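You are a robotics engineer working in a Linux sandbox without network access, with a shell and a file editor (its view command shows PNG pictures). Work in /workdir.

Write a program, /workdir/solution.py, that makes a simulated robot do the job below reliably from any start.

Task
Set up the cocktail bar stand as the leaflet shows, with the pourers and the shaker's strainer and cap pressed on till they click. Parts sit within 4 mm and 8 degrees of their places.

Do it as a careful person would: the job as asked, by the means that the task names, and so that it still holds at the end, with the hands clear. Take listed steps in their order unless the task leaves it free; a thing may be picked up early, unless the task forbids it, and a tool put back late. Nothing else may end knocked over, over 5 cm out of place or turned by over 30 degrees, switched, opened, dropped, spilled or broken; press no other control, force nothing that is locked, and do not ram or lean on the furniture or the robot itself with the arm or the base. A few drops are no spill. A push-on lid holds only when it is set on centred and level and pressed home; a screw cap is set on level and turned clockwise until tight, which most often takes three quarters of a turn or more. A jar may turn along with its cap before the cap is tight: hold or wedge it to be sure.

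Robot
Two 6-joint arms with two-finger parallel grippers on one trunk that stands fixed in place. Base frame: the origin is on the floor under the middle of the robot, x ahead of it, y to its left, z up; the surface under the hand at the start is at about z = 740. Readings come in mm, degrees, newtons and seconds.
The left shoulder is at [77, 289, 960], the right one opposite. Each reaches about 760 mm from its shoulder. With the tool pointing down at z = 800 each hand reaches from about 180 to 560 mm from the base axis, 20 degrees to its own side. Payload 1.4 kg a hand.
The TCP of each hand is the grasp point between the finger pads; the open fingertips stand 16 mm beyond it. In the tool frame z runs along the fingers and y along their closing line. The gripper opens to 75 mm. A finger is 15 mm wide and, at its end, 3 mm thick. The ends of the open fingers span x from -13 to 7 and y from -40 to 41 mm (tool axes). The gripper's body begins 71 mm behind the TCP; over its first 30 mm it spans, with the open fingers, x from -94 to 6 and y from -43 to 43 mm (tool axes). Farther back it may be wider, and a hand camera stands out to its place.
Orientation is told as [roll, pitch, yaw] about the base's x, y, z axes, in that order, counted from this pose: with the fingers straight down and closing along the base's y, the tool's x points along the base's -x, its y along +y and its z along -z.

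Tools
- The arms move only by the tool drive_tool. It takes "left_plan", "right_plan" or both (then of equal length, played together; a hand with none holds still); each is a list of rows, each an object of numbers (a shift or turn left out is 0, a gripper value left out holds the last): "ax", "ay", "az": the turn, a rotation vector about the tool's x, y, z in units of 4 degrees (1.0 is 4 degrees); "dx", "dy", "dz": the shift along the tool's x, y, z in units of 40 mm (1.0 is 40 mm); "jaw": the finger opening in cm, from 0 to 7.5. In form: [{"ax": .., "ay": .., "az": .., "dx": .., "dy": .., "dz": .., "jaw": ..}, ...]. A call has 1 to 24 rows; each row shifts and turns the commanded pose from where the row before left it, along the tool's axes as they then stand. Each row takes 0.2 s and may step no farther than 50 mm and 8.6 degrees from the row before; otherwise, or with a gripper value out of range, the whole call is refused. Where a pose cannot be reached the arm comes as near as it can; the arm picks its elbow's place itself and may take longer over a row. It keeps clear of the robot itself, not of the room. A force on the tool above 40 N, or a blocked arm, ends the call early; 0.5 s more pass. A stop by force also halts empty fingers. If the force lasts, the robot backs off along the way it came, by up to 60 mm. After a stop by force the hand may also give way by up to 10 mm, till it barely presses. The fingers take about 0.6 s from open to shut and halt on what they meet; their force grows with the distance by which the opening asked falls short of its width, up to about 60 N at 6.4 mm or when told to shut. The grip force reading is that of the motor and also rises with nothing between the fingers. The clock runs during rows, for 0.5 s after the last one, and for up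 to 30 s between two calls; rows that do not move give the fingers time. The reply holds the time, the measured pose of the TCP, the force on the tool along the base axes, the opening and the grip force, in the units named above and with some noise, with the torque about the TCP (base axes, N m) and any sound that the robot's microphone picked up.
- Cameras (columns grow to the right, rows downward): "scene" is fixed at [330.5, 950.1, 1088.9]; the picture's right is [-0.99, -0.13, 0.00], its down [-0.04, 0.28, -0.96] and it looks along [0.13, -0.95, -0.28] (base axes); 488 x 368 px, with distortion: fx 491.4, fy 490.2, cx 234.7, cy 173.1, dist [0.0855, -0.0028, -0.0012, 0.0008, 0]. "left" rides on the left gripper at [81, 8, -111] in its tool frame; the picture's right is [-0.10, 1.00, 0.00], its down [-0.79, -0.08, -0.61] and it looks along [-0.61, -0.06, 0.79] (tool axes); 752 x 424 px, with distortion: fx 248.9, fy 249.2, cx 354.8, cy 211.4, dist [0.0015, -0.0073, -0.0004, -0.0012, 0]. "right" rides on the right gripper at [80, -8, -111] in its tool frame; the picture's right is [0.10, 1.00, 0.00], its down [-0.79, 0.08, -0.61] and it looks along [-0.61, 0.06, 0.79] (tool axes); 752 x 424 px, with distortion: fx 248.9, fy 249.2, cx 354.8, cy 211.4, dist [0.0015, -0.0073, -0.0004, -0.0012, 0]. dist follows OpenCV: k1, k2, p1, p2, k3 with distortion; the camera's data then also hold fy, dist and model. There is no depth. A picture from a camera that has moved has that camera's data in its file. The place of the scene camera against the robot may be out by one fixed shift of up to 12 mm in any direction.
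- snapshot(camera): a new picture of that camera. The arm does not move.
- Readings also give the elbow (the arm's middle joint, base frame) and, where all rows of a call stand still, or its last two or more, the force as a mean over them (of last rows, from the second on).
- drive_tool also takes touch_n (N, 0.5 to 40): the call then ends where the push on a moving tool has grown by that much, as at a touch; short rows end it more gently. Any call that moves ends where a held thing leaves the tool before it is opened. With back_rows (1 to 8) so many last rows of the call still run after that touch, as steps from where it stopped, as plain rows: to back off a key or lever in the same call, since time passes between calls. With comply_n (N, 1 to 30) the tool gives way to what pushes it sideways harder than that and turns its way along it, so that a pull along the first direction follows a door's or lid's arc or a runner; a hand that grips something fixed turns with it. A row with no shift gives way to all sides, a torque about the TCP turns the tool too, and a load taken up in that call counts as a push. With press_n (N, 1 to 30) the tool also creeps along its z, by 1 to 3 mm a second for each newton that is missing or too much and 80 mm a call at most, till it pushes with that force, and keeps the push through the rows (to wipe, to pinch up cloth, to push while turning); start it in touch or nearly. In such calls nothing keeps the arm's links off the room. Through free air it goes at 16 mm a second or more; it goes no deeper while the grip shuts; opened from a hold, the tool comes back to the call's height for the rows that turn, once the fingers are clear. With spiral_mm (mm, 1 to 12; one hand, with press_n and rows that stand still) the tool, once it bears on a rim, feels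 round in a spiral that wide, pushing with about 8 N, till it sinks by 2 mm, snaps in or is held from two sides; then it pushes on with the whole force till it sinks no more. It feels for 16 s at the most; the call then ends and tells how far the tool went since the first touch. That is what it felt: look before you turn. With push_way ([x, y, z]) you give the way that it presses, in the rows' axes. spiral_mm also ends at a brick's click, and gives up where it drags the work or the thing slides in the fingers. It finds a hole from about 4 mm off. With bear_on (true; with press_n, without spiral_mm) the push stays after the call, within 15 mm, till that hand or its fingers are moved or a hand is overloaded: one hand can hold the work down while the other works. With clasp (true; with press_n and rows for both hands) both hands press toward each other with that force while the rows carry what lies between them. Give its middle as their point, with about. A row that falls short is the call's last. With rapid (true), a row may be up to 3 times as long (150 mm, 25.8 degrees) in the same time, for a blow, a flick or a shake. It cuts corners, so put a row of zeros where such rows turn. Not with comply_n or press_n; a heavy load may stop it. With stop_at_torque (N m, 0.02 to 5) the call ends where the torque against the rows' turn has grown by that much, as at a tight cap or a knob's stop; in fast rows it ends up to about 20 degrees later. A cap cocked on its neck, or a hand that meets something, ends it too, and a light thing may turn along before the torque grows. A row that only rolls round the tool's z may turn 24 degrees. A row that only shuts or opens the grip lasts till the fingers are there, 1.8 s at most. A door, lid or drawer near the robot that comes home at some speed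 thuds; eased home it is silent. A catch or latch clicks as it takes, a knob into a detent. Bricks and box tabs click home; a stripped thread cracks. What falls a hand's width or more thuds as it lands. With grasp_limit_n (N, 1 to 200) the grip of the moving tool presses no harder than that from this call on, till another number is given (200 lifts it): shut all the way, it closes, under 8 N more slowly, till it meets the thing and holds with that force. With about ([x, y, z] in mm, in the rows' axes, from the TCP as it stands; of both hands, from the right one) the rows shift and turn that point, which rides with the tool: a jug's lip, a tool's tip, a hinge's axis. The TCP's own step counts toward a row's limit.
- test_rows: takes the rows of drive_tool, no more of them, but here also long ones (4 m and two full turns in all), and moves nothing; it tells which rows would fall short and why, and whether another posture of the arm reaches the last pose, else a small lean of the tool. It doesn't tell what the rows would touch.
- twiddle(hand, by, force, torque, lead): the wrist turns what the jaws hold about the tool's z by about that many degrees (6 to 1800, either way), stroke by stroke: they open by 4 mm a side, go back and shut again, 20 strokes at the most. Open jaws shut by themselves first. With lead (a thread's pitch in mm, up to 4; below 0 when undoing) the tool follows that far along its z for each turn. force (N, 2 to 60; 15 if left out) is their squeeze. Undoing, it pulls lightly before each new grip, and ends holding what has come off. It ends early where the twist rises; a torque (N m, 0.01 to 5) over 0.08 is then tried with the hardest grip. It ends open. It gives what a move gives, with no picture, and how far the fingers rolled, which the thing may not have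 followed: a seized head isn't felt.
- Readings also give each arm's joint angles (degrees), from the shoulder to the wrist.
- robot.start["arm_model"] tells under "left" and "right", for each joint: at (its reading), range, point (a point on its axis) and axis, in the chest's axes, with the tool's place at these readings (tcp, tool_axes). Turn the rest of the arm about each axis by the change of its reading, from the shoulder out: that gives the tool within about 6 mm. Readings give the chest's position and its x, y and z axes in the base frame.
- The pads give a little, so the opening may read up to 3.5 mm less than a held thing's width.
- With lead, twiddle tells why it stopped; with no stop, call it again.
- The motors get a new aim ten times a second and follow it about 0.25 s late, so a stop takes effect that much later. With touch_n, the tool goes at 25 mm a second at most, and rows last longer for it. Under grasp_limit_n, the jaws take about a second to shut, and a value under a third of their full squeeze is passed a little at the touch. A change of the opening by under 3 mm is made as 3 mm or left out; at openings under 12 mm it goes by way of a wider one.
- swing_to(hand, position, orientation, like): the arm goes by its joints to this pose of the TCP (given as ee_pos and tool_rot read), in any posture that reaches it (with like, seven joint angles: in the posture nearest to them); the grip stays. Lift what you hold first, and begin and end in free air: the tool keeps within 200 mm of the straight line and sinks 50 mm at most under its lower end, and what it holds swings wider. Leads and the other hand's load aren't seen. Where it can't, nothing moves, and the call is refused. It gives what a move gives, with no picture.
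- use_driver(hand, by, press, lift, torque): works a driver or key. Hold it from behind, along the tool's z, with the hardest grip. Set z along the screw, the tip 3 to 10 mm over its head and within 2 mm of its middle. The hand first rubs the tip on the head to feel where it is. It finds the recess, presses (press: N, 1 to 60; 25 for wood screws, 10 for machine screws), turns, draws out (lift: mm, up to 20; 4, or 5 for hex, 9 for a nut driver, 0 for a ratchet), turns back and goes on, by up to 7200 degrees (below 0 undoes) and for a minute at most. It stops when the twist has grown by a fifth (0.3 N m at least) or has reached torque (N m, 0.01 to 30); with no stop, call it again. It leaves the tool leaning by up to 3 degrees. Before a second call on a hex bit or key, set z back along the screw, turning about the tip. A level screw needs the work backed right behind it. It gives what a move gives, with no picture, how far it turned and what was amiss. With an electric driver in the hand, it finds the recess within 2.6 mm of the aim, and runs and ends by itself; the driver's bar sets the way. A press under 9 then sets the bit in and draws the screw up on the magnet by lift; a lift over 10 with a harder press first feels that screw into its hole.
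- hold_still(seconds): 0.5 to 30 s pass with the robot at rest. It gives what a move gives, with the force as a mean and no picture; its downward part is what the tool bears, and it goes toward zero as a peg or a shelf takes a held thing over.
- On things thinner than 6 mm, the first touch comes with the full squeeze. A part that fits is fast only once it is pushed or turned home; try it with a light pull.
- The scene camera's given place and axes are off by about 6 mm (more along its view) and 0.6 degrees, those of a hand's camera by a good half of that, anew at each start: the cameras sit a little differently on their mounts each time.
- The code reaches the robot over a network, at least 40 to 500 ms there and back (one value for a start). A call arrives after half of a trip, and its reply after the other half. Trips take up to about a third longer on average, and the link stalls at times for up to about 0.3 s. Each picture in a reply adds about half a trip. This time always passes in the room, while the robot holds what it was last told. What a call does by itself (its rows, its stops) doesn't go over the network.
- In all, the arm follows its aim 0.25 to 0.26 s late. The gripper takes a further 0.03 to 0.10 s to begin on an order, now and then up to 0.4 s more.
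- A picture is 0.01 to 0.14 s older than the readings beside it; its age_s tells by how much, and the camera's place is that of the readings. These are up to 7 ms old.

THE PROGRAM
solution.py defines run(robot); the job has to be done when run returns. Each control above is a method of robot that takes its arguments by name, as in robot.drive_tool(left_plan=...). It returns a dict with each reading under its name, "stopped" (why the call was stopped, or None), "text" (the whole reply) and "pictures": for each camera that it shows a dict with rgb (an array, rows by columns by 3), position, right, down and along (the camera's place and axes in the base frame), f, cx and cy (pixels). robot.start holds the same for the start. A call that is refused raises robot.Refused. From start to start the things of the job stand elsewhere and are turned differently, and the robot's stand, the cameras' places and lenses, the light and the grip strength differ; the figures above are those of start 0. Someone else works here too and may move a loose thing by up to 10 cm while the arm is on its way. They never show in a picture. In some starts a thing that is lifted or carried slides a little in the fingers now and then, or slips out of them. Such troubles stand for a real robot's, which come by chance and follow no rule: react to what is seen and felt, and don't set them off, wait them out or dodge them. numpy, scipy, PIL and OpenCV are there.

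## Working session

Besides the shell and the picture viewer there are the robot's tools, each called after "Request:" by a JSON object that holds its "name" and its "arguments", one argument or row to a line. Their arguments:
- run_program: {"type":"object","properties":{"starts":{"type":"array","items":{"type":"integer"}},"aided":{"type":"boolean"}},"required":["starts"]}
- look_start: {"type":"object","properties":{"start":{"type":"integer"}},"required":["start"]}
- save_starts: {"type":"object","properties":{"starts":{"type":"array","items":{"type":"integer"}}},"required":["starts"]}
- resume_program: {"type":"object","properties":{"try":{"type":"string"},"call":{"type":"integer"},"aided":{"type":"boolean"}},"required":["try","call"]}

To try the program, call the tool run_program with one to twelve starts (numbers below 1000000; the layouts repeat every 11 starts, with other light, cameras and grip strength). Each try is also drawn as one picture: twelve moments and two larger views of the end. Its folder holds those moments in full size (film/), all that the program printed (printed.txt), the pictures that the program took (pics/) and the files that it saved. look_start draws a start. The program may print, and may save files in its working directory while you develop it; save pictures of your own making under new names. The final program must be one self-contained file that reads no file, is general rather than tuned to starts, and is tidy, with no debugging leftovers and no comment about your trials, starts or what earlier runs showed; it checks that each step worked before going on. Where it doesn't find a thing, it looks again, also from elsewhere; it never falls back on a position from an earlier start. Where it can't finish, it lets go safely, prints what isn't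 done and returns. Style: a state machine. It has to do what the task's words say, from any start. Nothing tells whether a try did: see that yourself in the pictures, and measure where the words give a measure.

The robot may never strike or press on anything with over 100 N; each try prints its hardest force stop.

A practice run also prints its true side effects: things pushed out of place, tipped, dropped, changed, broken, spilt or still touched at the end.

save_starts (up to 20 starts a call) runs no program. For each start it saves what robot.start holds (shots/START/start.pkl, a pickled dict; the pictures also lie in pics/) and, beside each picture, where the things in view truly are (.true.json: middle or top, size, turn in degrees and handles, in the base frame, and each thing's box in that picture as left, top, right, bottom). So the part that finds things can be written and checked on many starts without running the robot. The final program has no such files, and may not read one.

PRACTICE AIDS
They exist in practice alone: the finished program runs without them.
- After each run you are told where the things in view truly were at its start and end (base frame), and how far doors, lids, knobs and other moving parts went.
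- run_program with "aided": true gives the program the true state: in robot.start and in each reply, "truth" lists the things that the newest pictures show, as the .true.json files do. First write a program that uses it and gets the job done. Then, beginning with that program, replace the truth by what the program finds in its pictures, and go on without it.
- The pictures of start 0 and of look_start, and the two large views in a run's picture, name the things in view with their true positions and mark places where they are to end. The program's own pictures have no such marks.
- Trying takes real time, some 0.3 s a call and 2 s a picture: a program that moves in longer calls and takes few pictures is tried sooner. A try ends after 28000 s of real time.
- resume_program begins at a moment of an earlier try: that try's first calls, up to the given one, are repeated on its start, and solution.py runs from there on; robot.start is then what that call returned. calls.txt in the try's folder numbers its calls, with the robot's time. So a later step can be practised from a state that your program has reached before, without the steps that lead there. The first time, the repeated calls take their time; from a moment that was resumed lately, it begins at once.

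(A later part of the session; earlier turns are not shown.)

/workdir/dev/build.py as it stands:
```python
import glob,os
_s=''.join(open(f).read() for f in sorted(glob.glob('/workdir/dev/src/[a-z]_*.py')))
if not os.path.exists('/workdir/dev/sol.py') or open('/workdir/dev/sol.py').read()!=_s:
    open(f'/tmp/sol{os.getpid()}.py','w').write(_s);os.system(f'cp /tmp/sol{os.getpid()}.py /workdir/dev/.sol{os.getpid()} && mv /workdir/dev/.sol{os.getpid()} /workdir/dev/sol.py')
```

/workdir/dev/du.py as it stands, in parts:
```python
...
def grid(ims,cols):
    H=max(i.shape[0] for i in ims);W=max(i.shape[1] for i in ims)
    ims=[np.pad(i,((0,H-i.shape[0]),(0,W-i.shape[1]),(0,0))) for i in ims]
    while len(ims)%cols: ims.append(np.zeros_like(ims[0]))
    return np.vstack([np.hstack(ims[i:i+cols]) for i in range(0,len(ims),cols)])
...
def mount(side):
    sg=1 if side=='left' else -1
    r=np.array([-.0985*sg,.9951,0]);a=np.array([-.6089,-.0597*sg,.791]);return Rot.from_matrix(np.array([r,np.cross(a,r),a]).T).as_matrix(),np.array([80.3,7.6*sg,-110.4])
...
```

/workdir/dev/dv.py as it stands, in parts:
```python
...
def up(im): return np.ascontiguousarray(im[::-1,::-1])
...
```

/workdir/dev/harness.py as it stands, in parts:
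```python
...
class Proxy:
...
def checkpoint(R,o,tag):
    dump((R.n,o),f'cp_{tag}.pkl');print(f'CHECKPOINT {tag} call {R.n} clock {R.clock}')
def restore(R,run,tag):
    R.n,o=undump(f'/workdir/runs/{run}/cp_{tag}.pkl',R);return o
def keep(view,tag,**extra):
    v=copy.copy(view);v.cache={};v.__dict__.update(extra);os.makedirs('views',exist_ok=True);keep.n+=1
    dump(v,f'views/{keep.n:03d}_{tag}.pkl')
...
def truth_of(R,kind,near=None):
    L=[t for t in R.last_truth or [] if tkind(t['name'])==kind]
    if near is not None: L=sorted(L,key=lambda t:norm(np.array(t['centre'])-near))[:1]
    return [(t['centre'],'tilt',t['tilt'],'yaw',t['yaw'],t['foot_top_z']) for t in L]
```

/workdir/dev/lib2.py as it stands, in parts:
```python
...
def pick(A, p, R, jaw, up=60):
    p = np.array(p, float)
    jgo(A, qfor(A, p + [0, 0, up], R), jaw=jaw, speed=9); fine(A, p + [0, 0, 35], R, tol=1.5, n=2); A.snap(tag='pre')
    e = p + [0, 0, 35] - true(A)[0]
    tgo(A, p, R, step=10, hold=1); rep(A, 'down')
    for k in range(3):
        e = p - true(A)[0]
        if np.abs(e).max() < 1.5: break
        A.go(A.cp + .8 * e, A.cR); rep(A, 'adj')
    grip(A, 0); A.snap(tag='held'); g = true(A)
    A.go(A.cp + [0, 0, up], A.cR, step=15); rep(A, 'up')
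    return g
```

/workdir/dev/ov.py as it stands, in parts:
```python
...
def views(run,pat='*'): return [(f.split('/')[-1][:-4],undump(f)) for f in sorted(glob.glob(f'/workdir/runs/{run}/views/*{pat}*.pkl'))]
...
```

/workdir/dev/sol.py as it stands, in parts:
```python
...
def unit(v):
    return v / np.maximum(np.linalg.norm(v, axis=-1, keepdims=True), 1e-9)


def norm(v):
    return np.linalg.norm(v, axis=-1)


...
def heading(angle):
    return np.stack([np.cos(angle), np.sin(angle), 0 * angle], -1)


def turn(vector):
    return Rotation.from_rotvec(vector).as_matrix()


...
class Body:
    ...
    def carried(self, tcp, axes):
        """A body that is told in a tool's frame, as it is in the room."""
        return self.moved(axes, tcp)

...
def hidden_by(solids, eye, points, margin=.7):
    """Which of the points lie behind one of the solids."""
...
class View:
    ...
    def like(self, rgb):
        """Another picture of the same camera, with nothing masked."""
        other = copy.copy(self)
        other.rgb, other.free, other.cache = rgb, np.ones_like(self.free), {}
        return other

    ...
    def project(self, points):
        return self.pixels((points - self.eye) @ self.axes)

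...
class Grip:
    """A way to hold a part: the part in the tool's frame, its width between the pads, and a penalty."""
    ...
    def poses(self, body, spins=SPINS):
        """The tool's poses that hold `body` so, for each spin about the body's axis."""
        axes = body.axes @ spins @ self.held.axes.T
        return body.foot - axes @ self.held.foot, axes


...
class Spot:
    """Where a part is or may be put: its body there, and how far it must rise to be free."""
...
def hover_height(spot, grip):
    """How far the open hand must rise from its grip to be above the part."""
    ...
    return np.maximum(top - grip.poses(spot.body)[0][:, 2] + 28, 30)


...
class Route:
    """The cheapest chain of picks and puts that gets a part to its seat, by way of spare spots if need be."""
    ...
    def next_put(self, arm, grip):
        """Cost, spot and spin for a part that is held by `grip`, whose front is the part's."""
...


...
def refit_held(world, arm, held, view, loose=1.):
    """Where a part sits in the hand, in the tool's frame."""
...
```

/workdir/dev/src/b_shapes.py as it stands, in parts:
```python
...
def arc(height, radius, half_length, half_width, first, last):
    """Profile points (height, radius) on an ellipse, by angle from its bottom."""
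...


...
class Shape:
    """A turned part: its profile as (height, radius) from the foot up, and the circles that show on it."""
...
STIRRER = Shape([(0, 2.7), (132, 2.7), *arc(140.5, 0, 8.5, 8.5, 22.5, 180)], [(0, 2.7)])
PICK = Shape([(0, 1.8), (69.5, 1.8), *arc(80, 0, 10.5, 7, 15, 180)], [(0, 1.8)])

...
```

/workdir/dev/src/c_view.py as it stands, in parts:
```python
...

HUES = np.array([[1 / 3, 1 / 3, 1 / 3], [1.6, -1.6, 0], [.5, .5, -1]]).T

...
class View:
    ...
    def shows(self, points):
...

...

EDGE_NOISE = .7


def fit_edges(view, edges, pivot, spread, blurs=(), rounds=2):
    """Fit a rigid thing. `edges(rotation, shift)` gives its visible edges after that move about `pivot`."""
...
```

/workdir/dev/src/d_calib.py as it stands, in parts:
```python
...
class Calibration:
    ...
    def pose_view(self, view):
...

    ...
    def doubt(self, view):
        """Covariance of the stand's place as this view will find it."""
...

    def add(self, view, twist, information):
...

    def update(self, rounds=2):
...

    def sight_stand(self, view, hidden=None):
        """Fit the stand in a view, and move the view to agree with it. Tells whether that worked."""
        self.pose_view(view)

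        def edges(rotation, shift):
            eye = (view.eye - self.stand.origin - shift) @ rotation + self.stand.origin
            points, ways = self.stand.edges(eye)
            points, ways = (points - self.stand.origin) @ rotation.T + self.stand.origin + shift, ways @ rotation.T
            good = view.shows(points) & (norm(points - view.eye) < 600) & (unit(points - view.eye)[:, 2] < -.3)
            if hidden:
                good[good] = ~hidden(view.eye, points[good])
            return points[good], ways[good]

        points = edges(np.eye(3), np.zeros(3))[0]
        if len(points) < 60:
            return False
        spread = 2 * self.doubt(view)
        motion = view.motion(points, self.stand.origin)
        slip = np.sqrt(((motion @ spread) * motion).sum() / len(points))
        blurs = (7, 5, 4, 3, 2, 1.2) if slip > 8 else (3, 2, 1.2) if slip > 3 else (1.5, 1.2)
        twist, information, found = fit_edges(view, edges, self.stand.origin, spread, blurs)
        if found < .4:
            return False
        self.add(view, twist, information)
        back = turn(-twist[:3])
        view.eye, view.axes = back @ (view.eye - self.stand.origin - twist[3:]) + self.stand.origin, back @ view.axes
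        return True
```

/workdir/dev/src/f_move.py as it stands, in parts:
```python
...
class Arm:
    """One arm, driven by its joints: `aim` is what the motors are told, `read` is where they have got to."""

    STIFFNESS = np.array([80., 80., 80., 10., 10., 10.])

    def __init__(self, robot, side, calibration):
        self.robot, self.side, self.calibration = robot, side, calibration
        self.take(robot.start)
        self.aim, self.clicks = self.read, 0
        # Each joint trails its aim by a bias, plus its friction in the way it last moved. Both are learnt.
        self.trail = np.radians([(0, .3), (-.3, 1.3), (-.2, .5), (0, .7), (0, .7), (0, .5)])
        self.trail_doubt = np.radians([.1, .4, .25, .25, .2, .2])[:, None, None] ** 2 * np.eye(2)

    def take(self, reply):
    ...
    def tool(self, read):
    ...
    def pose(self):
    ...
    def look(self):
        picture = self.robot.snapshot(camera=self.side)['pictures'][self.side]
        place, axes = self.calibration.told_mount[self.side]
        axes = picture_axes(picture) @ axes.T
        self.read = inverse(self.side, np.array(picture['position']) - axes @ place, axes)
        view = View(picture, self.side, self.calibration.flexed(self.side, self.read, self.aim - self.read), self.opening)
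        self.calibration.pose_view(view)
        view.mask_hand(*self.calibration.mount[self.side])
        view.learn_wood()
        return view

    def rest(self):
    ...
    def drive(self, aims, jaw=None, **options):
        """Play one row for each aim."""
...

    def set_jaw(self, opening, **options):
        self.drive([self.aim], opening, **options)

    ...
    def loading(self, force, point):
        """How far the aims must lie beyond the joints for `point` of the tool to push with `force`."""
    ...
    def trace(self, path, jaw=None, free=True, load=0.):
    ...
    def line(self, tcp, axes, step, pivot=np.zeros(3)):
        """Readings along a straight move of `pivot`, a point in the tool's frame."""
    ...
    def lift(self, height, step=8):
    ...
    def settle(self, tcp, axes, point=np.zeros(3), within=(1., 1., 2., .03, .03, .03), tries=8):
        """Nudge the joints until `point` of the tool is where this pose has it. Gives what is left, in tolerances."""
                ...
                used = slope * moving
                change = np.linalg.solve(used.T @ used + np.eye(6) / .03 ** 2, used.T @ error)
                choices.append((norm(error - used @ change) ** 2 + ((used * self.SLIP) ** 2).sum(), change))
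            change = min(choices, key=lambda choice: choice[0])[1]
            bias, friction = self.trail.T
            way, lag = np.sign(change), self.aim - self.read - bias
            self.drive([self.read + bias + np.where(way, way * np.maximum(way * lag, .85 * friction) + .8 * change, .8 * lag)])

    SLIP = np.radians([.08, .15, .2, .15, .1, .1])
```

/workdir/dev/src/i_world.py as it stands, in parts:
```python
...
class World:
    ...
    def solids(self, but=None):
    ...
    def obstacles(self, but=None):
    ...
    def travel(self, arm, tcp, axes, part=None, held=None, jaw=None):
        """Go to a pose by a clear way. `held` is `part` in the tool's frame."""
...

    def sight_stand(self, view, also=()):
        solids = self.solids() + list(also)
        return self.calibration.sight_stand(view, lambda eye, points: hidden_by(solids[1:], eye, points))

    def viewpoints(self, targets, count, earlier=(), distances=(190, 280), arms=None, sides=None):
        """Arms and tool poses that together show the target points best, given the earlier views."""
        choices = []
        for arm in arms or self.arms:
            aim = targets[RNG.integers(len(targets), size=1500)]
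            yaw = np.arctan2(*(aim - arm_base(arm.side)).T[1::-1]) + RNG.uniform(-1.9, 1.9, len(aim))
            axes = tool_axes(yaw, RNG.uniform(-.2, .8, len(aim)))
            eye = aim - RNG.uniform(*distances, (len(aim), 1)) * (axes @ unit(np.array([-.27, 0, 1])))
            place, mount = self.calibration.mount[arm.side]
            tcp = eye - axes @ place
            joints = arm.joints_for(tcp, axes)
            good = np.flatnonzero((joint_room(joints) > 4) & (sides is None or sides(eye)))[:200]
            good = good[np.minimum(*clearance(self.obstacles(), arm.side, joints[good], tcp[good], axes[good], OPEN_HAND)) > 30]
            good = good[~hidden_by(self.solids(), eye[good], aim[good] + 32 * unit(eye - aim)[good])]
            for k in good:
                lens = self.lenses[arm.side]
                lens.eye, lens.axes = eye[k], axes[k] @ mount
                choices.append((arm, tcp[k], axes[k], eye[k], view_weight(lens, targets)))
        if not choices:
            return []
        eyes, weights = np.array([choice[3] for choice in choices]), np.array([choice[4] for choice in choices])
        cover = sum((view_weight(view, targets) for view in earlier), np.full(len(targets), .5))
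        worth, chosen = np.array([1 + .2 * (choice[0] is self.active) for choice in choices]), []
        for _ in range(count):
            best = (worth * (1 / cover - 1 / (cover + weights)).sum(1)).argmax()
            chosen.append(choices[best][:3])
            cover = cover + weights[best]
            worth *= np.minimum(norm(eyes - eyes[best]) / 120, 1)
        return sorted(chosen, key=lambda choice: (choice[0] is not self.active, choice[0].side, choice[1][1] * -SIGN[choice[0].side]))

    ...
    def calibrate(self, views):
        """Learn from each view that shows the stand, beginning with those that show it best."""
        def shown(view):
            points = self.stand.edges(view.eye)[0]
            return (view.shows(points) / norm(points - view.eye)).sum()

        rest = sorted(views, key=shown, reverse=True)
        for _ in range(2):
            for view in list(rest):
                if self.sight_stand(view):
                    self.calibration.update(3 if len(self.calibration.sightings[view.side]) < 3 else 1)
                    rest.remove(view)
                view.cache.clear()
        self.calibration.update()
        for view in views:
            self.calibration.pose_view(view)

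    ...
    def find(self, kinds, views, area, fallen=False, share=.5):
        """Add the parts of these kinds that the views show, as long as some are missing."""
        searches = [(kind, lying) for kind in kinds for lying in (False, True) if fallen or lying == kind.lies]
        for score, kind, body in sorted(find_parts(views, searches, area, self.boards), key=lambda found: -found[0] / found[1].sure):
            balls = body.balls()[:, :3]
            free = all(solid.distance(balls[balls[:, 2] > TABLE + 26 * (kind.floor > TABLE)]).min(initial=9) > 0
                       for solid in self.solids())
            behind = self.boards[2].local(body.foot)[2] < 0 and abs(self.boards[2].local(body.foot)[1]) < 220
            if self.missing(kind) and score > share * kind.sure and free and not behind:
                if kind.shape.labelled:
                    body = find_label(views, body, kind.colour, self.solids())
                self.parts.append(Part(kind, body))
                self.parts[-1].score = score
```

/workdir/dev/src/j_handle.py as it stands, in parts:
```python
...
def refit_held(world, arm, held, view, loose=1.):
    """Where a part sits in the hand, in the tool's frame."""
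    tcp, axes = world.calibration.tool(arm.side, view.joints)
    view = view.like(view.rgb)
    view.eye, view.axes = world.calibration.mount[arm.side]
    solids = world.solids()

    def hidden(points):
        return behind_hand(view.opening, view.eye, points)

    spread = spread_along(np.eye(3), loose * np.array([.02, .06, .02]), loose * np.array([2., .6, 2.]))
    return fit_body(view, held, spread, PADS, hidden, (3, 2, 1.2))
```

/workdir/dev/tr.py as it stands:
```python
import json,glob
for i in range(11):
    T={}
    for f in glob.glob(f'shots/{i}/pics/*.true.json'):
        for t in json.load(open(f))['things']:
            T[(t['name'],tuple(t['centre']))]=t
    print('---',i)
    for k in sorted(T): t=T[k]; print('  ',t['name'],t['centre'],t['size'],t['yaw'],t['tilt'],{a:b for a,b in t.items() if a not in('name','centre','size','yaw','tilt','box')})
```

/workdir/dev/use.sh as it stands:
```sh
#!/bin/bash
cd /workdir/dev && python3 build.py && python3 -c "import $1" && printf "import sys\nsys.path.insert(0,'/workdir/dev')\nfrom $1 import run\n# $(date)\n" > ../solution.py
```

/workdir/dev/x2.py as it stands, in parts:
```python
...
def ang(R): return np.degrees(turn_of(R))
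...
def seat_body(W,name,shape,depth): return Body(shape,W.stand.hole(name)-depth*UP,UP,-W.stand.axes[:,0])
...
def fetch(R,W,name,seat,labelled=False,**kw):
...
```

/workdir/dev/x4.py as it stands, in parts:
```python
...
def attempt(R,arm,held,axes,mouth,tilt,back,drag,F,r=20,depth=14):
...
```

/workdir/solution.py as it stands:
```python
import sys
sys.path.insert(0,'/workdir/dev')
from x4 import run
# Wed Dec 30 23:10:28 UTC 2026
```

```bash
cd /workdir; ls runs v shots | head -80; cat dev/dv.py dev/du.py; python3 dev/tr.py | sed -n 1,20p
```

```text
runs:
002_start1
003_start4
004_start4
005_start4
006_start4
007_start4
008_start4
009_start4
010_start0
010_start1
010_start2
010_start3
011_start10
011_start4
011_start5
011_start6
011_start7
011_start8
011_start9
012_start4
013_start4
014_start4
015_start4
016_start4

shots:
0
1
10
2
3
4
5
6
7
8
9

v:
a.jpg
a.png
b.jpg
b.png
lefts.png
rights.png
scenes.png
import sys,os,pickle,time; sys.path.insert(0,'/workdir/dev'); exec(open('/workdir/dev/build.py').read())
from sol import *
import sol
from du import grid,jpg,srun,snaps,mount
np.set_printoptions(precision=2,suppress=True,linewidth=170)
def draw(v,pts,col=(0,255,255),k=3,box=None,im=None):
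    u=v.project(pts)
    if box is None: box=np.r_[u.min(0)-12,u.max(0)+12].astype(int).clip(0,[751,423,752,424])
    if im is None: im=cv2.resize(v.rgb[box[1]:box[3],box[0]:box[2]],None,fx=k,fy=k,interpolation=cv2.INTER_CUBIC)
    for p in (u-box[:2]+.5)*k-.5: cv2.circle(im,tuple((p*8).round().astype(int).tolist()),6,col,-1,8,3)
    return im
def up(im): return np.ascontiguousarray(im[::-1,::-1])
def oldviews(run):
    V=[]
    for s in snaps(run):
        if s['cam']=='scene': continue
        Rm,tm=mount(s['side']);R=s['Rc']@Rm.T
        v=View(s['pic'],s['side'],inverse(s['side'],s['pc']-R@tm,R),s['w']);v.eye,v.axes=s['pc'],s['Rc'];v.cq=s['cq'];v.truth=s['r'].get('truth');v.tag=s['tag']
        v.mask_hand(tm,Rm);v.learn_wood();V.append(v)
    return V
def calibrated(run,i,verbose=False,n=99):
    start=pickle.load(open(f'/workdir/shots/{i}/start.pkl','rb'));stand=Board(STAND_SIZE,STAND_HOLES,STAND_RINGS);C=Calibration(start,stand)
    V=[]
    for s in snaps(run)[:n]:
        if s['cam']=='scene': continue
        tm,Rm=C.told_mount[s['side']];R=s['Rc']@Rm.T
        V.append(mkview(C,s))
    for side in SIGN: assert C.fit_mount([v for v in V if v.side==side][:10])
    for v in V: v.mask_hand(*C.mount[v.side])
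    C.guess_stand(V)
    if verbose: print('guess',C.prior[:3])
    def seen(v): C.pose_view(v);p=stand.edges(v.eye)[0];return (v.shows(p)/norm(p-v.eye)).sum()
    todo=sorted(V,key=seen,reverse=True)
    for _ in range(2):
        rest=[]
        for v in todo:
            v.dbg=None
            if C.sight_stand(v): C.update(3 if len(C.sightings[v.side])<3 else 1);v.ok=True
            else: rest.append(v);v.ok=False
            v.cache={}
        todo=rest
    for v in todo: C.pose_view(v);v.dbg=v.dbg or (0,0,0)
    return C,V

def mkview(C,s):
    tm,Rm=C.told_mount[s['side']];R=s['Rc']@Rm.T;q=inverse(s['side'],s['pc']-R@tm,R)
    v=View(s['pic'],s['side'],C.flexed(s['side'],q,0 if s['cq'] is None else s['cq']-q),s['w']);v.truth=s['r'].get('truth');v.tag=s['tag'];C.pose_view(v);v.mask_hand(*C.mount[v.side])
    try: v.learn_wood()
    except Exception: v.wood=np.array([150.,110,75])
    return v
def rect(v,foot,axis,R,H,k=5,h0=-5):
    side=unit(np.cross(axis,v.eye-foot));h,r=np.mgrid[H:h0:-1/k,-R:R:1/k]
    im=cv2.remap(v.rgb,v.project(foot+h[...,None]*axis+r[...,None]*side).astype(np.float32),None,cv2.INTER_CUBIC)
    for a in range(0,int(H),10):
        y=int((H-a)*k);im[y,:8]=255;im[y,-8:]=255;cv2.putText(im,str(a),(9,y+4),0,.35,(255,255,0))
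    for a in range(-int(R//5)*5,int(R),5): im[-6-6*(a%10==0):,int((R+a)*k)]=255
    return im
def truths(V,i):
    T={}
    L=[t for v in V for t in (v.truth or [])]
    import glob,json
    for t in L: T[(t['name'],round(t['centre'][0]/15),round(t['centre'][1]/15))]=t
    out=[]
    for t in T.values():
        if not any(o['name']==t['name'] and np.hypot(*(np.array(o['centre'])-t['centre'])[:2])<8 for o in out): out.append(t)
    return out
def kind(n): return n.split()[0] if 'bottle' in n else n.split()[-1]
def load(i):
    C,V=pickle.load(open(f'/tmp/cal{i}.pkl','rb'));T=truths(V,i);w=pickle.load(open(f'/tmp/w{i}.pkl','rb'))
    for t in T: c=np.array(t['centre'][:2]);t['xy']=c+np.r_[1,(c-[480,0])/300]@w;t['kind']=kind(t['name'])
    return C,V,T
import sys; sys.path.insert(0,'/workdir/dev')
from lib1 import *
def snaps(run):
    L=pickle.load(open(f'/workdir/runs/{run}/log.pkl','rb'))
    S=[l for l in L if l['kind']=='snap']
    for s in S:
        s['pic']=c=s['r']['pictures'][s['cam']]
        s['Rc']=Rot.from_matrix(np.array([c['right'],c['down'],c['along']]).T).as_matrix(); s['pc']=np.array(c['position'],float)
    return S
def proj(c,R,p,X):
    Y=(X-p)@R; z=np.maximum(Y[...,2],1); x=Y[...,0]/z; y=Y[...,1]/z; r2=np.minimum(x*x+y*y,4); k1,k2,p1,p2,k3=c['dist']
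    g=1+k1*r2+k2*r2*r2
    return np.stack([c['f']*(x*g+2*p1*x*y+p2*(r2+2*x*x))+c['cx'],c['fy']*(y*g+p1*(r2+2*y*y)+2*p2*x*y)+c['cy']],-1)
def rays(c,u):
    K=np.array([[c['f'],0,c['cx']],[0,c['fy'],c['cy']],[0,0,1]])
    v=cv2.undistortPointsIter(np.asarray(u,float).reshape(-1,1,2),K,np.array(c['dist'],float),None,None,(3,30,1e-9)).reshape(-1,2)
    return np.c_[v,np.ones(len(v))]
def samp(im,u):
    sh=u.shape[:-1]; u=u.reshape(sh[0],-1,2).astype(np.float32)
    return cv2.remap(im,u[...,0],u[...,1],cv2.INTER_CUBIC).reshape(*sh,-1)
def ortho(c,R,p,z,x0,x1,y0,y1,k):
    X,Y=np.meshgrid(np.arange(x1,x0,-1/k),np.arange(y1,y0,-1/k),indexing='ij')
    return samp(c['rgb'],proj(c,R,p,np.stack([X,Y,X*0+z],-1)))
def show(name,im): cv2.imwrite(f'/workdir/v/{name}.png',np.ascontiguousarray(np.clip(im,0,255).astype(np.uint8)[...,::-1]))
def grid(ims,cols):
    H=max(i.shape[0] for i in ims);W=max(i.shape[1] for i in ims)
    ims=[np.pad(i,((0,H-i.shape[0]),(0,W-i.shape[1]),(0,0))) for i in ims]
    while len(ims)%cols: ims.append(np.zeros_like(ims[0]))
    return np.vstack([np.hstack(ims[i:i+cols]) for i in range(0,len(ims),cols)])
def jac(side,q):
    p,R=fk(side,q);J=[]
    for d in np.eye(6):
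        p2,R2=fk(side,q+1e-5*d);J.append(np.r_[(p2-p)/1e-5/1000,Rot.from_matrix(R2@R.T).as_rotvec()/1e-5])
    return np.array(J).T
def mount(side):
    sg=1 if side=='left' else -1
    r=np.array([-.0985*sg,.9951,0]);a=np.array([-.6089,-.0597*sg,.791]);return Rot.from_matrix(np.array([r,np.cross(a,r),a]).T).as_matrix(),np.array([80.3,7.6*sg,-110.4])
def srun(i): return ('010' if i<4 else '011')+f'_start{i}'
def jpg(im,name='a'): cv2.imwrite(f'/workdir/v/{name}.jpg',np.ascontiguousarray(np.clip(im,0,255).astype(np.uint8)[...,::-1]),[1,90])
--- 0
   brass pourer [326.0, -425.0, 750.0] [20.0, 20.0, 45.0] 27.0 90 {'foot_top_z': [740.0, 760.0]}
   brass pourer [598.0, -91.0, 750.0] [20.0, 20.0, 45.0] 14.0 90 {'foot_top_z': [740.0, 760.0]}
   brass pourer [606.0, -220.0, 750.0] [20.0, 20.0, 45.0] 13.0 90 {'foot_top_z': [740.0, 760.0]}
   green bitters bottle [265.0, 479.0, 787.0] [40.0, 40.0, 95.0] -162.0 0 {'foot_top_z': [740.0, 835.0]}
   olive jar [594.0, 233.0, 774.0] [48.0, 48.0, 68.0] 100.0 0 {'foot_top_z': [740.0, 808.0]}
   olive pick [472.0, -324.0, 789.0] [14.0, 14.0, 91.0] -73.0 2 {'foot_top_z': [744.0, 835.0]}
   olive pick [481.0, -163.0, 789.0] [14.0, 14.0, 91.0] -73.0 2 {'foot_top_z': [744.0, 835.0]}
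   olive pick [485.0, -366.0, 789.0] [14.0, 14.0, 91.0] -73.0 2 {'foot_top_z': [744.0, 835.0]}
   olive pick [491.0, -207.0, 789.0] [14.0, 14.0, 91.0] -73.0 2 {'foot_top_z': [744.0, 835.0]}
   orange bitters bottle [461.0, 346.0, 787.0] [40.0, 40.0, 95.0] -37.0 0 {'foot_top_z': [740.0, 835.0]}
   red bitters bottle [371.0, 356.0, 787.0] [40.0, 40.0, 95.0] 24.0 0 {'foot_top_z': [740.0, 835.0]}
   shaker strainer [209.0, -222.0, 762.0] [61.0, 61.0, 45.0] -150.0 0 {'foot_top_z': [740.0, 785.0]}
   shaker tin [331.0, -191.0, 790.0] [55.0, 54.0, 100.0] -64.0 0 {'foot_top_z': [740.0, 840.0]}
   steel jigger [465.0, 442.0, 765.0] [42.0, 41.0, 50.0] 160.0 0 {'foot_top_z': [740.0, 790.0]}
   steel stirrer [512.0, -265.0, 819.0] [17.0, 17.0, 149.0] -73.0 2 {'foot_top_z': [744.0, 893.0]}
   wooden muddler [530.0, -330.0, 815.0] [24.0, 24.0, 142.0] -73.0 0 {'foot_top_z': [744.0, 886.0]}
--- 1
   brass pourer [335.0, -60.0, 750.0] [20.0, 20.0, 45.0] -72.0 90 {'foot_top_z': [740.0, 760.0]}
   brass pourer [400.0, -304.0, 750.0] [20.0, 20.0, 45.0] -77.0 90 {'foot_top_z': [740.0, 760.0]}
```

View /workdir/start0/pics/000_scene.png

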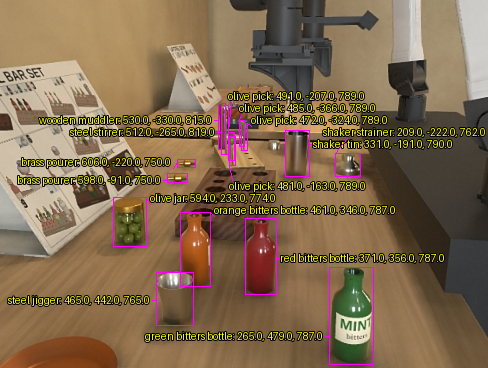

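```bash
cd /workdir/dev; python3 - <<'E'
import re
p='src/d_calib.py';s=open(p).read()
i=s.index('    def sight_stand(self, view, hidden=None):')
s=s[:i]+'''    def fit_stand(self, view, riders=(), others=()):
        """Fit the stand together with the parts that ride on it; `others` only hide it. Gives what fit_edges gives."""
        group, pivot = [self.stand, *riders], self.stand.origin

        def edges(rotation, shift):
            eye, pieces = (view.eye - pivot - shift) @ rotation + pivot, []
            for solid in group:
                points, ways = solid.edges(eye)
                moved = (points - pivot) @ rotation.T + pivot + shift
                good = view.shows(moved) & (norm(points - eye) < 600)
                if solid is self.stand:
                    good &= unit(points - eye)[:, 2] < -.3
                good[good] = ~hidden_by([other for other in group if other is not solid], eye, points[good])
                good[good] = ~hidden_by(others, view.eye, moved[good])
                pieces.append((moved[good], ways[good] @ rotation.T))
            return map(np.vstack, zip(*pieces))

        points, _ = edges(np.eye(3), np.zeros(3))
        if len(points) < 60:
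            return np.zeros(6), np.zeros((6, 6)), 0.
        spread = 2 * self.doubt(view)
        motion = view.motion(points, pivot)
        slip = np.sqrt(((motion @ spread) * motion).sum() / len(points))
        return fit_edges(view, edges, pivot, spread, (7, 5, 4, 3, 2, 1.2) if slip > 8 else (3, 2, 1.2) if slip > 3 else (1.5, 1.2))
'''
open(p,'w').write(s)
p='src/i_world.py';s=open(p).read()
a=s.index('    def sight_stand(self, view, also=()):');b=s.index('    def viewpoints(')
s=s[:a]+'''    def fit_stand(self, view, but=None, held=None):
        """How the stand, with the parts that are seated on it, lies in a view."""
        riders = [part.body for part in self.parts if part.seat and part is not but]
        others = [solid for solid in self.solids(but)[1:] if solid not in riders]
        if held is not None:
            others.append(held.carried(*self.calibration.tool(view.side, view.joints)))
        return self.calibration.fit_stand(view, riders, others)

'''+s[b:]
s=s.replace('''                if self.sight_stand(view):
                    self.calibration.update(''','''                self.calibration.pose_view(view)
                twist, information, found = self.fit_stand(view)
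                if found > .4:
                    self.calibration.add(view, twist, information)
                    self.calibration.update(''')
s=s.replace("self.parts[-1].score = score\n","self.parts[-1].score = score  #dbg\n")
open(p,'w').write(s)
p='src/c_view.py';s=open(p).read()
s=s.replace("EDGE_NOISE = .7\n\n\n","").replace("HUES = np","EDGE_NOISE = .7\nHUES = np")
open(p,'w').write(s)
p='src/f_move.py';s=open(p).read()
s=s.replace("\n    SLIP = np.radians([.08, .15, .2, .15, .1, .1])\n","").replace("10., 10., 10.])\n","10., 10., 10.])\n    SLIP = np.radians([.08, .15, .2, .15, .1, .1])\n")
s=s.replace('''    def set_jaw(self''','''    def relax(self):
        """Stop pushing on whatever the tool touches."""
        self.drive([self.read + self.trail[:, 0]])

    def place_of(self, point):
        tcp, axes = self.pose
        return tcp + axes @ point

    def set_jaw(self''')
open(p,'w').write(s)
E
cat > x5.py <<'E'
from x2 import *
def show_held(R,W,arm,grip,name):
    p,A=arm.pose
    arm.lift(60,12)
    view=arm.look();h,info,found=refit_held(W,arm,grip.held,view);print('  held2',h.foot,h.foot-grip.held.foot,ang(h.axes@grip.held.axes.T),round(found,2))
    keep(view,'air_'+name,held=h,was=grip.held,mount=W.calibration.mount[arm.side])
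    return Grip(h,grip.width,0)
def probe(R,W,name,hole,depth,force=None):
    shape=KINDS[name].shape
    seat=Spot(seat_body(W,hole,shape,depth),depth)
    part,arm,grip,spin=fetch(R,W,name,seat,force=force)
    grip=show_held(R,W,arm,grip,name)
    cost,spot,spin=Route([arm],[grip],[seat],W.obstacles(part),False).next_put(arm,grip)
    tcp,axes=grip.poses(seat.body,spin)
    W.travel(arm,tcp+(depth+12)*UP,axes,part,grip.held)
    arm.settle(tcp+(depth+8)*UP,axes,grip.held.foot,(1.,1.,2,.03,.03,.05),3)
    view=arm.look();h,info,found=refit_held(W,arm,grip.held,view);tw,info,f2=W.fit_stand(view,part,h)
    mouth=W.stand.hole(hole);seen=W.stand.origin+turn(tw[:3])@(mouth-W.stand.origin)+tw[3:]
    print('  over: held',h.foot-grip.held.foot,round(found,2),'stand',seen-mouth,round(f2,2),'foot',arm.place_of(h.foot)-seen)
    keep(view,'over_'+name,held=h,was=grip.held,mount=W.calibration.mount[arm.side],marks=seen+STAND_HOLES[hole][2]*heading(np.linspace(0,6.28,24)))
    checkpoint(R,(W,part,arm,Grip(h,grip.width,0),spin,seat,seen),'over_'+name)
    return part,arm,Grip(h,grip.width,0),spin,seat,seen
def run(robot):
    from x4 import attempt
    R=Proxy(robot);W=restore(R,'012_start4','survey')
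    del W.parts[13]
    for name,hole,depth,force in (('pick','pick 4',20,6),('stirrer','stirrer',20,None),('muddler','muddler',20,None),('jigger','jigger',10,None),('jar','jar',14,None),('tin','tin',14,None)):
        part,arm,grip,spin,seat,seen=probe(R,W,name,hole,depth,force)
        held=grip.held;tcp,axes=grip.poses(seat.body,spin);r=STAND_HOLES[hole][2]
        for k in range(4):
            e,f,F=attempt(R,arm,held,axes,seen,*((8,3,8,4) if r>5 else (0,0,0,2)),r=r);print('  try',e,'end',f,F)
            view=arm.look();h,info,found=refit_held(W,arm,held,view);print('   held',h.foot-held.foot,ang(h.axes@held.axes.T),round(found,2))
            keep(view,'try_'+name,held=h,was=held,mount=W.calibration.mount[arm.side],marks=seen+r*heading(np.linspace(0,6.28,24)));held=h
            f=arm.place_of(held.foot)-seen
            if f[2]<-4: break
            arm.relax();arm.lift(8-f[2],4)
        else:
            print('  FAILED');arm.lift(60);arm.set_jaw(40);continue
        tcp,axes=Grip(held,0,0).poses(seat.body);k=np.einsum('nij,ij->n',axes,arm.pose[1]).argmax();tcp,axes=tcp[k],axes[k]
        q=arm.line(tcp+(seen-W.stand.hole(hole))-12*UP,axes,3,held.foot);arm.trace(q,free=False,load=arm.loading(-2*UP,held.foot));print('  down',arm.place_of(held.foot)-seen,arm.reply[arm.side+'_contact_force'])
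        arm.relax();print('  relaxed',arm.place_of(held.foot)-seen);arm.set_jaw(min(grip.width+16,75));print('  open',arm.place_of(held.foot)-seen)
        part.body,part.seat=seat.body,hole
        arm.lift(hover_height(seat,grip).min());view=arm.look();keep(view,'done_'+name,body=seat.body);print('  truth',truth_of(R,name,seen))
E
./use.sh x5
```

```text
(no output)
```

Request:
{"name": "resume_program", "arguments": {
  "try": "012_start4",
  "call": 65,
  "aided": true
}}

```text
start 4: the program crashed; ended at 166 s after 48 calls; force stops 0; side effects: bar pick2 is still touched; picture: runs/017_start4/film.png
truly, at the start (base frame, mm): orange bitters bottle middle [427.0, 520.0, 787.0], turned -104.0 degrees; green bitters bottle middle [507.0, 527.0, 787.0], turned 113.0 degrees; red bitters bottle middle [405.0, 371.0, 787.0], turned 85.0 degrees; olive pick middle [462.0, -247.0, 789.0], turned -93.0 degrees; olive pick middle [460.0, -291.0, 789.0], turned -93.0 degrees; olive pick middle [523.0, -98.0, 789.0], turned -93.0 degrees; olive pick middle [519.0, -143.0, 789.0], turned -93.0 degrees; steel stirrer middle [519.0, -205.0, 819.0], turned -93.0 degrees; wooden muddler middle [514.0, -272.0, 815.0], turned -93.0 degrees; olive jar middle [325.0, 481.0, 774.0], turned -80.0 degrees; steel jigger middle [536.0, 354.0, 765.0], turned 171.0 degrees; shaker tin middle [204.0, -236.0, 790.0], turned 161.0 degrees; brass pourer middle [606.0, 120.0, 750.0], turned 52.0 degrees; brass pourer middle [308.0, 95.0, 750.0], turned -106.0 degrees; brass pourer middle [385.0, -39.0, 750.0], turned 66.0 degrees; shaker strainer middle [600.0, -115.0, 762.0], turned -104.0 degrees
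truly, at the end (base frame, mm): orange bitters bottle middle [427.0, 520.0, 787.0], turned -104.0 degrees; green bitters bottle middle [507.0, 527.0, 787.0], turned 113.0 degrees; red bitters bottle middle [405.0, 371.0, 787.0], turned 85.0 degrees; olive pick middle [462.0, -247.0, 789.0], turned -93.0 degrees; olive pick middle [460.0, -291.0, 789.0], turned -93.0 degrees; olive pick middle [397.0, 163.0, 812.0], turned -43.0 degrees; olive pick middle [519.0, -143.0, 789.0], turned -93.0 degrees; steel stirrer middle [519.0, -205.0, 819.0], turned -93.0 degrees; wooden muddler middle [514.0, -272.0, 815.0], turned -93.0 degrees; olive jar middle [325.0, 481.0, 774.0], turned -80.0 degrees; steel jigger middle [536.0, 354.0, 765.0], turned 171.0 degrees; shaker tin middle [204.0, -236.0, 790.0], turned 161.0 degrees; brass pourer middle [606.0, 120.0, 750.0], turned 52.0 degrees; brass pourer middle [308.0, 95.0, 750.0], turned -106.0 degrees; brass pourer middle [385.0, -39.0, 750.0], turned 66.0 degrees; shaker strainer middle [600.0, -115.0, 762.0], turned -104.0 degrees
pick cost 2.9 right lean 40.0 cpu 0.08
 travel err [-2.8 -2.4 -0.6] [ 0.3  0.3 -0.5]
 refit [-3.1  0.1  0.2] [ 1.7  0.5 -0.1] 0.39 [([523.0, -98.0, 789.0], 'tilt', 2, 'yaw', -93.0, [744.0, 835.0])]
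 slide err [-2.   1.8  0.3] [0.1 0.2 0.1]
 down err [-3.6  0.3 -1.4] [-0.4  0.4  0.6]
 settle 2 [0.7 0.5 0.6] [ 0.1 -0.6 -0.5]
 closed 13.9 7.9 moved [ 0.1 -0.2 -0.2] [-0.1 -0.  -0.1]
 lift err [-0.6 -1.  -5.9] [-0.2  0.3 -0.2] 13.9
 held [46.4 -0.1 70.8] [-3.6 -0.2  3.4] [ 0.1 -3.7 -0. ] 0.37 [([522.0, -98.0, 819.0], 'tilt', 2, 'yaw', -93.0, [773.0, 865.0])]
 put cost 0.7
  held2 [46.5 -0.1 70.7] [ 0.  -0.  -0.1] [ 0.  -0.1 -0. ] 0.38
  over: held [-2.4 -0.8  1.4] 0.4 stand [0.1 0.5 0.9] 0.62 foot [3.9 3.6 9.9]
CHECKPOINT over_pick call 83 clock 128.2
  try [-1.1 -1.2  2.5] end [4.8 5.2 2.2] [0.1 0.1 3.5]
   held [-2.1  2.4  1.4] [-1.4 -1.9  0.9] 0.41
  try [-1.9 -2.  -0.6] end [ 4.9 10.1 -1.1] [1.1 1.4 3.9]
   held [-1.7  2.3  0.2] [-1.3 -1.6  0.8] 0.33
  try [-0.2 -2.4 -0.3] end [-0.7  8.1 -3.7] [1.4 1.4 3.7]
   held [-6.9 -0.6  3.5] [ 0.3 -5.1 -0.1] 0.42
  try [-0.5 -1.2  2.9] end [-1.8 -0.2 -6.1] [-1.7 -1.2  2.3]
   held [-8.1  1.   3.1] [-0.6 -5.8  0.3] 0.42
Traceback (most recent call last):
  File "/workdir/dev/x5.py", line 40, in run
    q=arm.line(tcp+(seen-W.stand.hole(hole))-12*UP,axes,3,held.foot);arm.trace(q,free=False,load=arm.loading(-2*UP,held.foot));print('  down',arm.place_of(held.foot)-seen,arm.reply[arm.side+'_contact_force'])
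                                                                     ~~~~~~~~~^^^^^^^^^^^^^^^^^^^^^^^^^^^^^^^^^^^^^^^^^^^^^^^^
  File "/workdir/dev/sol.py", line 1023, in trace
    raise Trouble(f'a move is out of the {self.side} arm\'s reach')
sol.Trouble: a move is out of the right arm's reach
```

```bash
cd /workdir/dev; python3 ov.py 017_start4 'pre_,held_,over_,try_' 6 r; ls ../runs/017_start4 ../runs/017_start4/views
```

```text
../runs/017_start4:
calls.txt
cp_over_pick.pkl
film
film.png
pics
printed.txt
solution.py
views

../runs/017_start4/views:
001_pre_pick.pkl
002_held_pick.pkl
003_air_pick.pkl
004_over_pick.pkl
005_try_pick.pkl
006_try_pick.pkl
007_try_pick.pkl
008_try_pick.pkl
```

View /workdir/v/a.jpg

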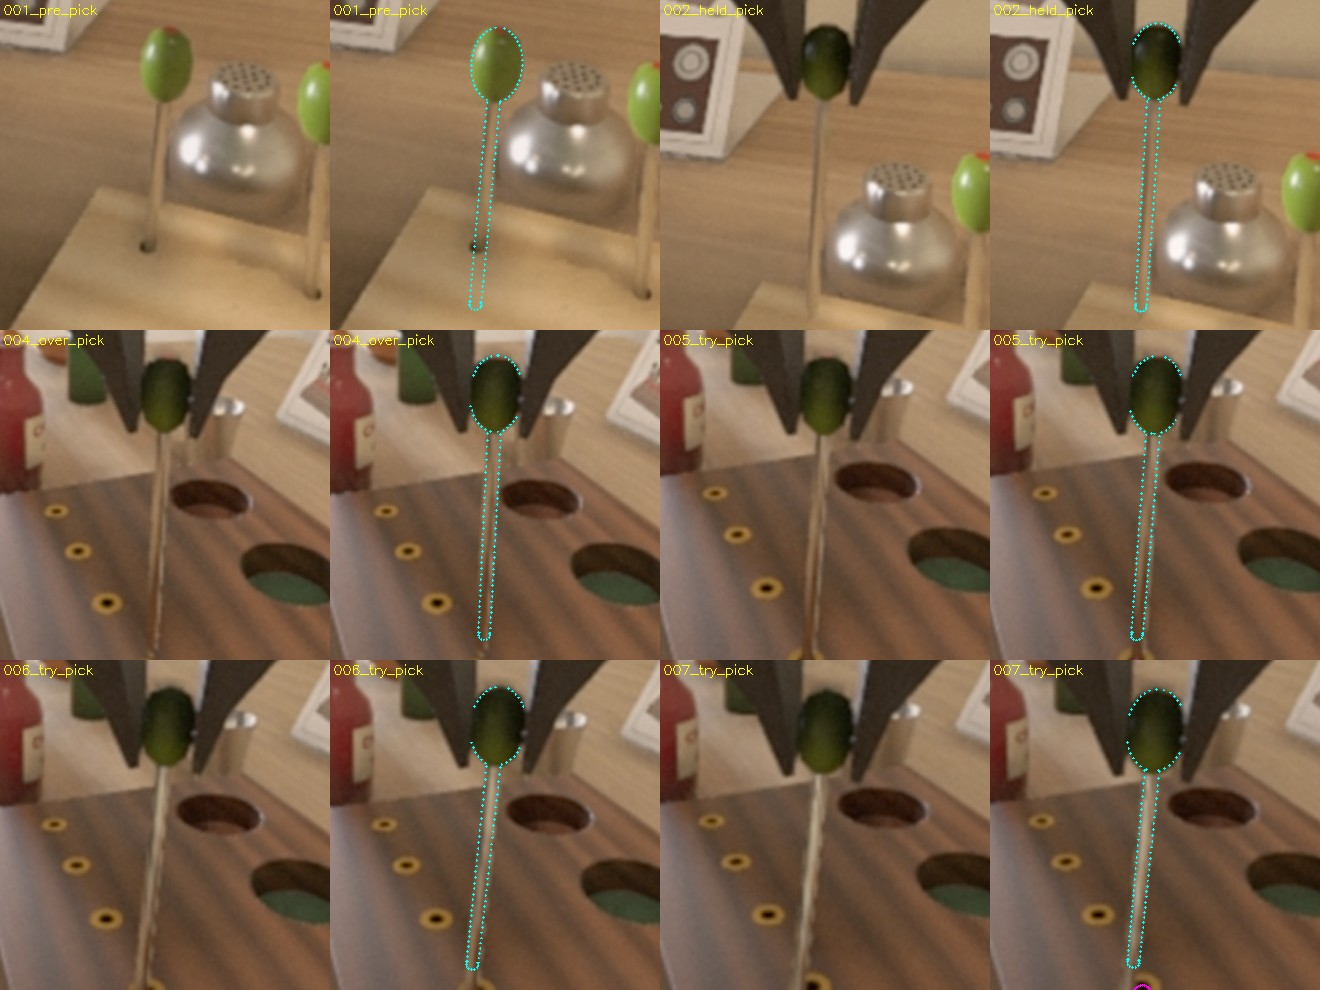

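```bash
cd /workdir/dev; cat > t.py <<'E'
from ov import *
L=views('017_start4');ims=[]
h0=L[1][1].was
for name,v in L[1:]:
    w=v.like(v.rgb);w.eye,w.axes=v.mount
    c=w.project(h0.foot);r=26;k=330/(2*r);M=np.array([[k,0,-k*(c[0]-r)],[0,k,-k*(c[1]-r)]])
    im=cv2.warpAffine(((v.rgb/255.)**.75*255).astype(np.uint8),M,(330,330),flags=cv2.INTER_CUBIC)
    u=c*k+M[:,2];cv2.circle(im,tuple(u.round().astype(int).tolist()),2,(0,255,255),-1)
    ims.append(up(im));print(name,v.held.foot,c,norm(h0.foot-w.eye))
jpg(grid(ims,4))
E
python3 t.py
```

```text
002_held_pick [46.4 -0.1 70.8] [363.1  80.1] 179.2541709806855
003_air_pick [46.5 -0.1 70.7] [363.1  80.1] 179.2541709806855
004_over_pick [44.1 -1.  72.1] [363.1  80.1] 179.2541709806855
005_try_pick [42.   1.4 73.6] [363.1  80.1] 179.2541709806855
006_try_pick [40.3  3.7 73.8] [363.1  80.1] 179.2541709806855
007_try_pick [33.4  3.1 77.3] [363.1  80.1] 179.2541709806855
008_try_pick [25.3  4.1 80.4] [363.1  80.1] 179.2541709806855
```

View /workdir/v/a.jpg

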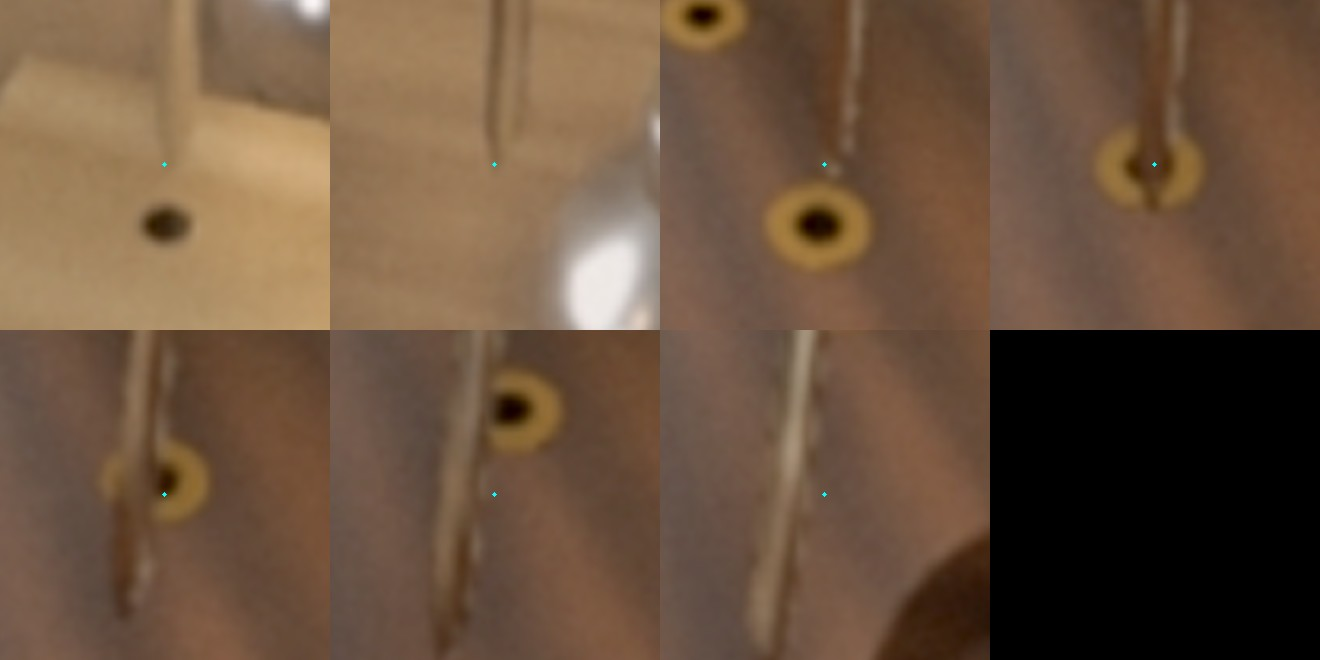

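```bash
cd /workdir/dev; python3 - <<'E'
p='src/b_shapes.py';s=open(p).read()
s=s.replace("PICK = Shape([(0, 1.8), (69.5, 1.8), *arc(80, 0, 10.5, 7, 15, 180)], [(0, 1.8)])","PICK = Shape([(0, .2), (6, 1.6), (69.5, 1.6), *arc(80, 0, 10.5, 7, 15, 180)])")
open(p,'w').write(s)
s=open('x5.py').read()
s=s.replace("(('pick','pick 4',20,6),('stirrer','stirrer',20,None),('muddler','muddler',20,None),('jigger','jigger',10,None),('jar','jar',14,None),('tin','tin',14,None))","(('tin','tin',14,None),('jigger','jigger',10,None),('jar','jar',14,None),('muddler','muddler',20,None),('stirrer','stirrer',20,None),('pick','pick 4',20,200))")
s=s.replace("tcp,axes=Grip(held,0,0).poses(seat.body);k=np.einsum('nij,ij->n',axes,arm.pose[1]).argmax();tcp,axes=tcp[k],axes[k]","tcp=seat.body.foot-axes@held.foot")
s=s.replace("for k in range(4):","for k in range(3):")
s=s.replace("print('  FAILED');arm.lift(60);arm.set_jaw(40);continue","print('  FAILED');arm.lift(30);arm.set_jaw(60);arm.lift(60);continue")
open('x5.py','w').write(s)
s=open('j_handle.py' if 0 else 'src/j_handle.py').read()
s=s.replace("np.array([.02, .06, .02])","np.array([.02, .06 if held.shape.radius > 9 else .005, .02])")
open('src/j_handle.py','w').write(s)
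E
./use.sh x5
```

```text
(no output)
```

Request:
{"name": "resume_program", "arguments": {
  "try": "012_start4",
  "call": 65,
  "aided": true
}}

```text
start 4: the program crashed; ended at 112 s after 6 calls; force stops 0; side effects: none; picture: runs/018_start4/film.png
truly, at the start (base frame, mm): orange bitters bottle middle [427.0, 520.0, 787.0], turned -104.0 degrees; green bitters bottle middle [507.0, 527.0, 787.0], turned 113.0 degrees; red bitters bottle middle [405.0, 371.0, 787.0], turned 85.0 degrees; olive pick middle [462.0, -247.0, 789.0], turned -93.0 degrees; olive pick middle [460.0, -291.0, 789.0], turned -93.0 degrees; olive pick middle [523.0, -98.0, 789.0], turned -93.0 degrees; olive pick middle [519.0, -143.0, 789.0], turned -93.0 degrees; steel stirrer middle [519.0, -205.0, 819.0], turned -93.0 degrees; wooden muddler middle [514.0, -272.0, 815.0], turned -93.0 degrees; olive jar middle [325.0, 481.0, 774.0], turned -80.0 degrees; steel jigger middle [536.0, 354.0, 765.0], turned 171.0 degrees; shaker tin middle [204.0, -236.0, 790.0], turned 161.0 degrees; brass pourer middle [606.0, 120.0, 750.0], turned 52.0 degrees; brass pourer middle [308.0, 95.0, 750.0], turned -106.0 degrees; brass pourer middle [385.0, -39.0, 750.0], turned 66.0 degrees; shaker strainer middle [600.0, -115.0, 762.0], turned -104.0 degrees
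truly, at the end (base frame, mm): orange bitters bottle middle [427.0, 520.0, 787.0], turned -104.0 degrees; green bitters bottle middle [507.0, 527.0, 787.0], turned 113.0 degrees; red bitters bottle middle [405.0, 371.0, 787.0], turned 85.0 degrees; olive pick middle [462.0, -247.0, 789.0], turned -93.0 degrees; olive pick middle [460.0, -291.0, 789.0], turned -93.0 degrees; olive pick middle [523.0, -98.0, 789.0], turned -93.0 degrees; olive pick middle [519.0, -143.0, 789.0], turned -93.0 degrees; steel stirrer middle [519.0, -205.0, 819.0], turned -93.0 degrees; wooden muddler middle [514.0, -272.0, 815.0], turned -93.0 degrees; olive jar middle [325.0, 481.0, 774.0], turned -80.0 degrees; steel jigger middle [536.0, 354.0, 765.0], turned 171.0 degrees; shaker tin middle [204.0, -236.0, 790.0], turned 161.0 degrees; brass pourer middle [606.0, 120.0, 750.0], turned 52.0 degrees; brass pourer middle [308.0, 95.0, 750.0], turned -106.0 degrees; brass pourer middle [385.0, -39.0, 750.0], turned 66.0 degrees; shaker strainer middle [600.0, -115.0, 762.0], turned -104.0 degrees
tin cost 5.0 right lean 20.0 cpu 0.08
 travel err [-1.5 -0.5  0.5] [-0.1 -0.2  0.2]
 refit [-1.6  0.2 -0.7] [ 0.  0. -0.] 0.2 [([204.0, -236.0, 790.0], 'tilt', 0, 'yaw', 161.0, [740.0, 840.0])]
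 slide err [-1.4 -0.7 -1.7] [-0.2  0.6 -0.7]
   ! call 70 drive_tool {'right hand out of reach, approached as far as the arm can': "row 3 (row 3: the arm would meet the robot's body; short by 4.0 mm and 0.0 degrees)"}
Traceback (most recent call last):
  File "/workdir/dev/x5.py", line 28, in run
    part,arm,grip,spin,seat,seen=probe(R,W,name,hole,depth,force)
                                 ~~~~~^^^^^^^^^^^^^^^^^^^^^^^^^^^
  File "/workdir/dev/x5.py", line 11, in probe
    part,arm,grip,spin=fetch(R,W,name,seat,force=force)
                       ~~~~~^^^^^^^^^^^^^^^^^^^^^^^^^^^
  File "/workdir/dev/x2.py", line 27, in fetch
    grip=pick(R,W,part,arm,grip,spin,**kw)
  File "/workdir/dev/x2.py", line 14, in pick
    arm.slide(tcp+2*UP,axes,8);print(' down err',*perr(arm,tcp+2*UP,axes));n=R.n
    ~~~~~~~~~^^^^^^^^^^^^^^^^^
  File "/workdir/dev/sol.py", line 1041, in slide
    self.trace(self.line(tcp, axes, step, pivot), jaw, free)
    ~~~~~~~~~~^^^^^^^^^^^^^^^^^^^^^^^^^^^^^^^^^^^^^^^^^^^^^^
  File "/workdir/dev/sol.py", line 1027, in trace
    self.drive(aims, jaw)
    ~~~~~~~~~~^^^^^^^^^^^
  File "/workdir/dev/sol.py", line 978, in drive
    raise Trouble(f'the {self.side} arm stopped: {why}')
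sol.Trouble: the right arm stopped: right hand out of reach, approached as far as the arm can
```

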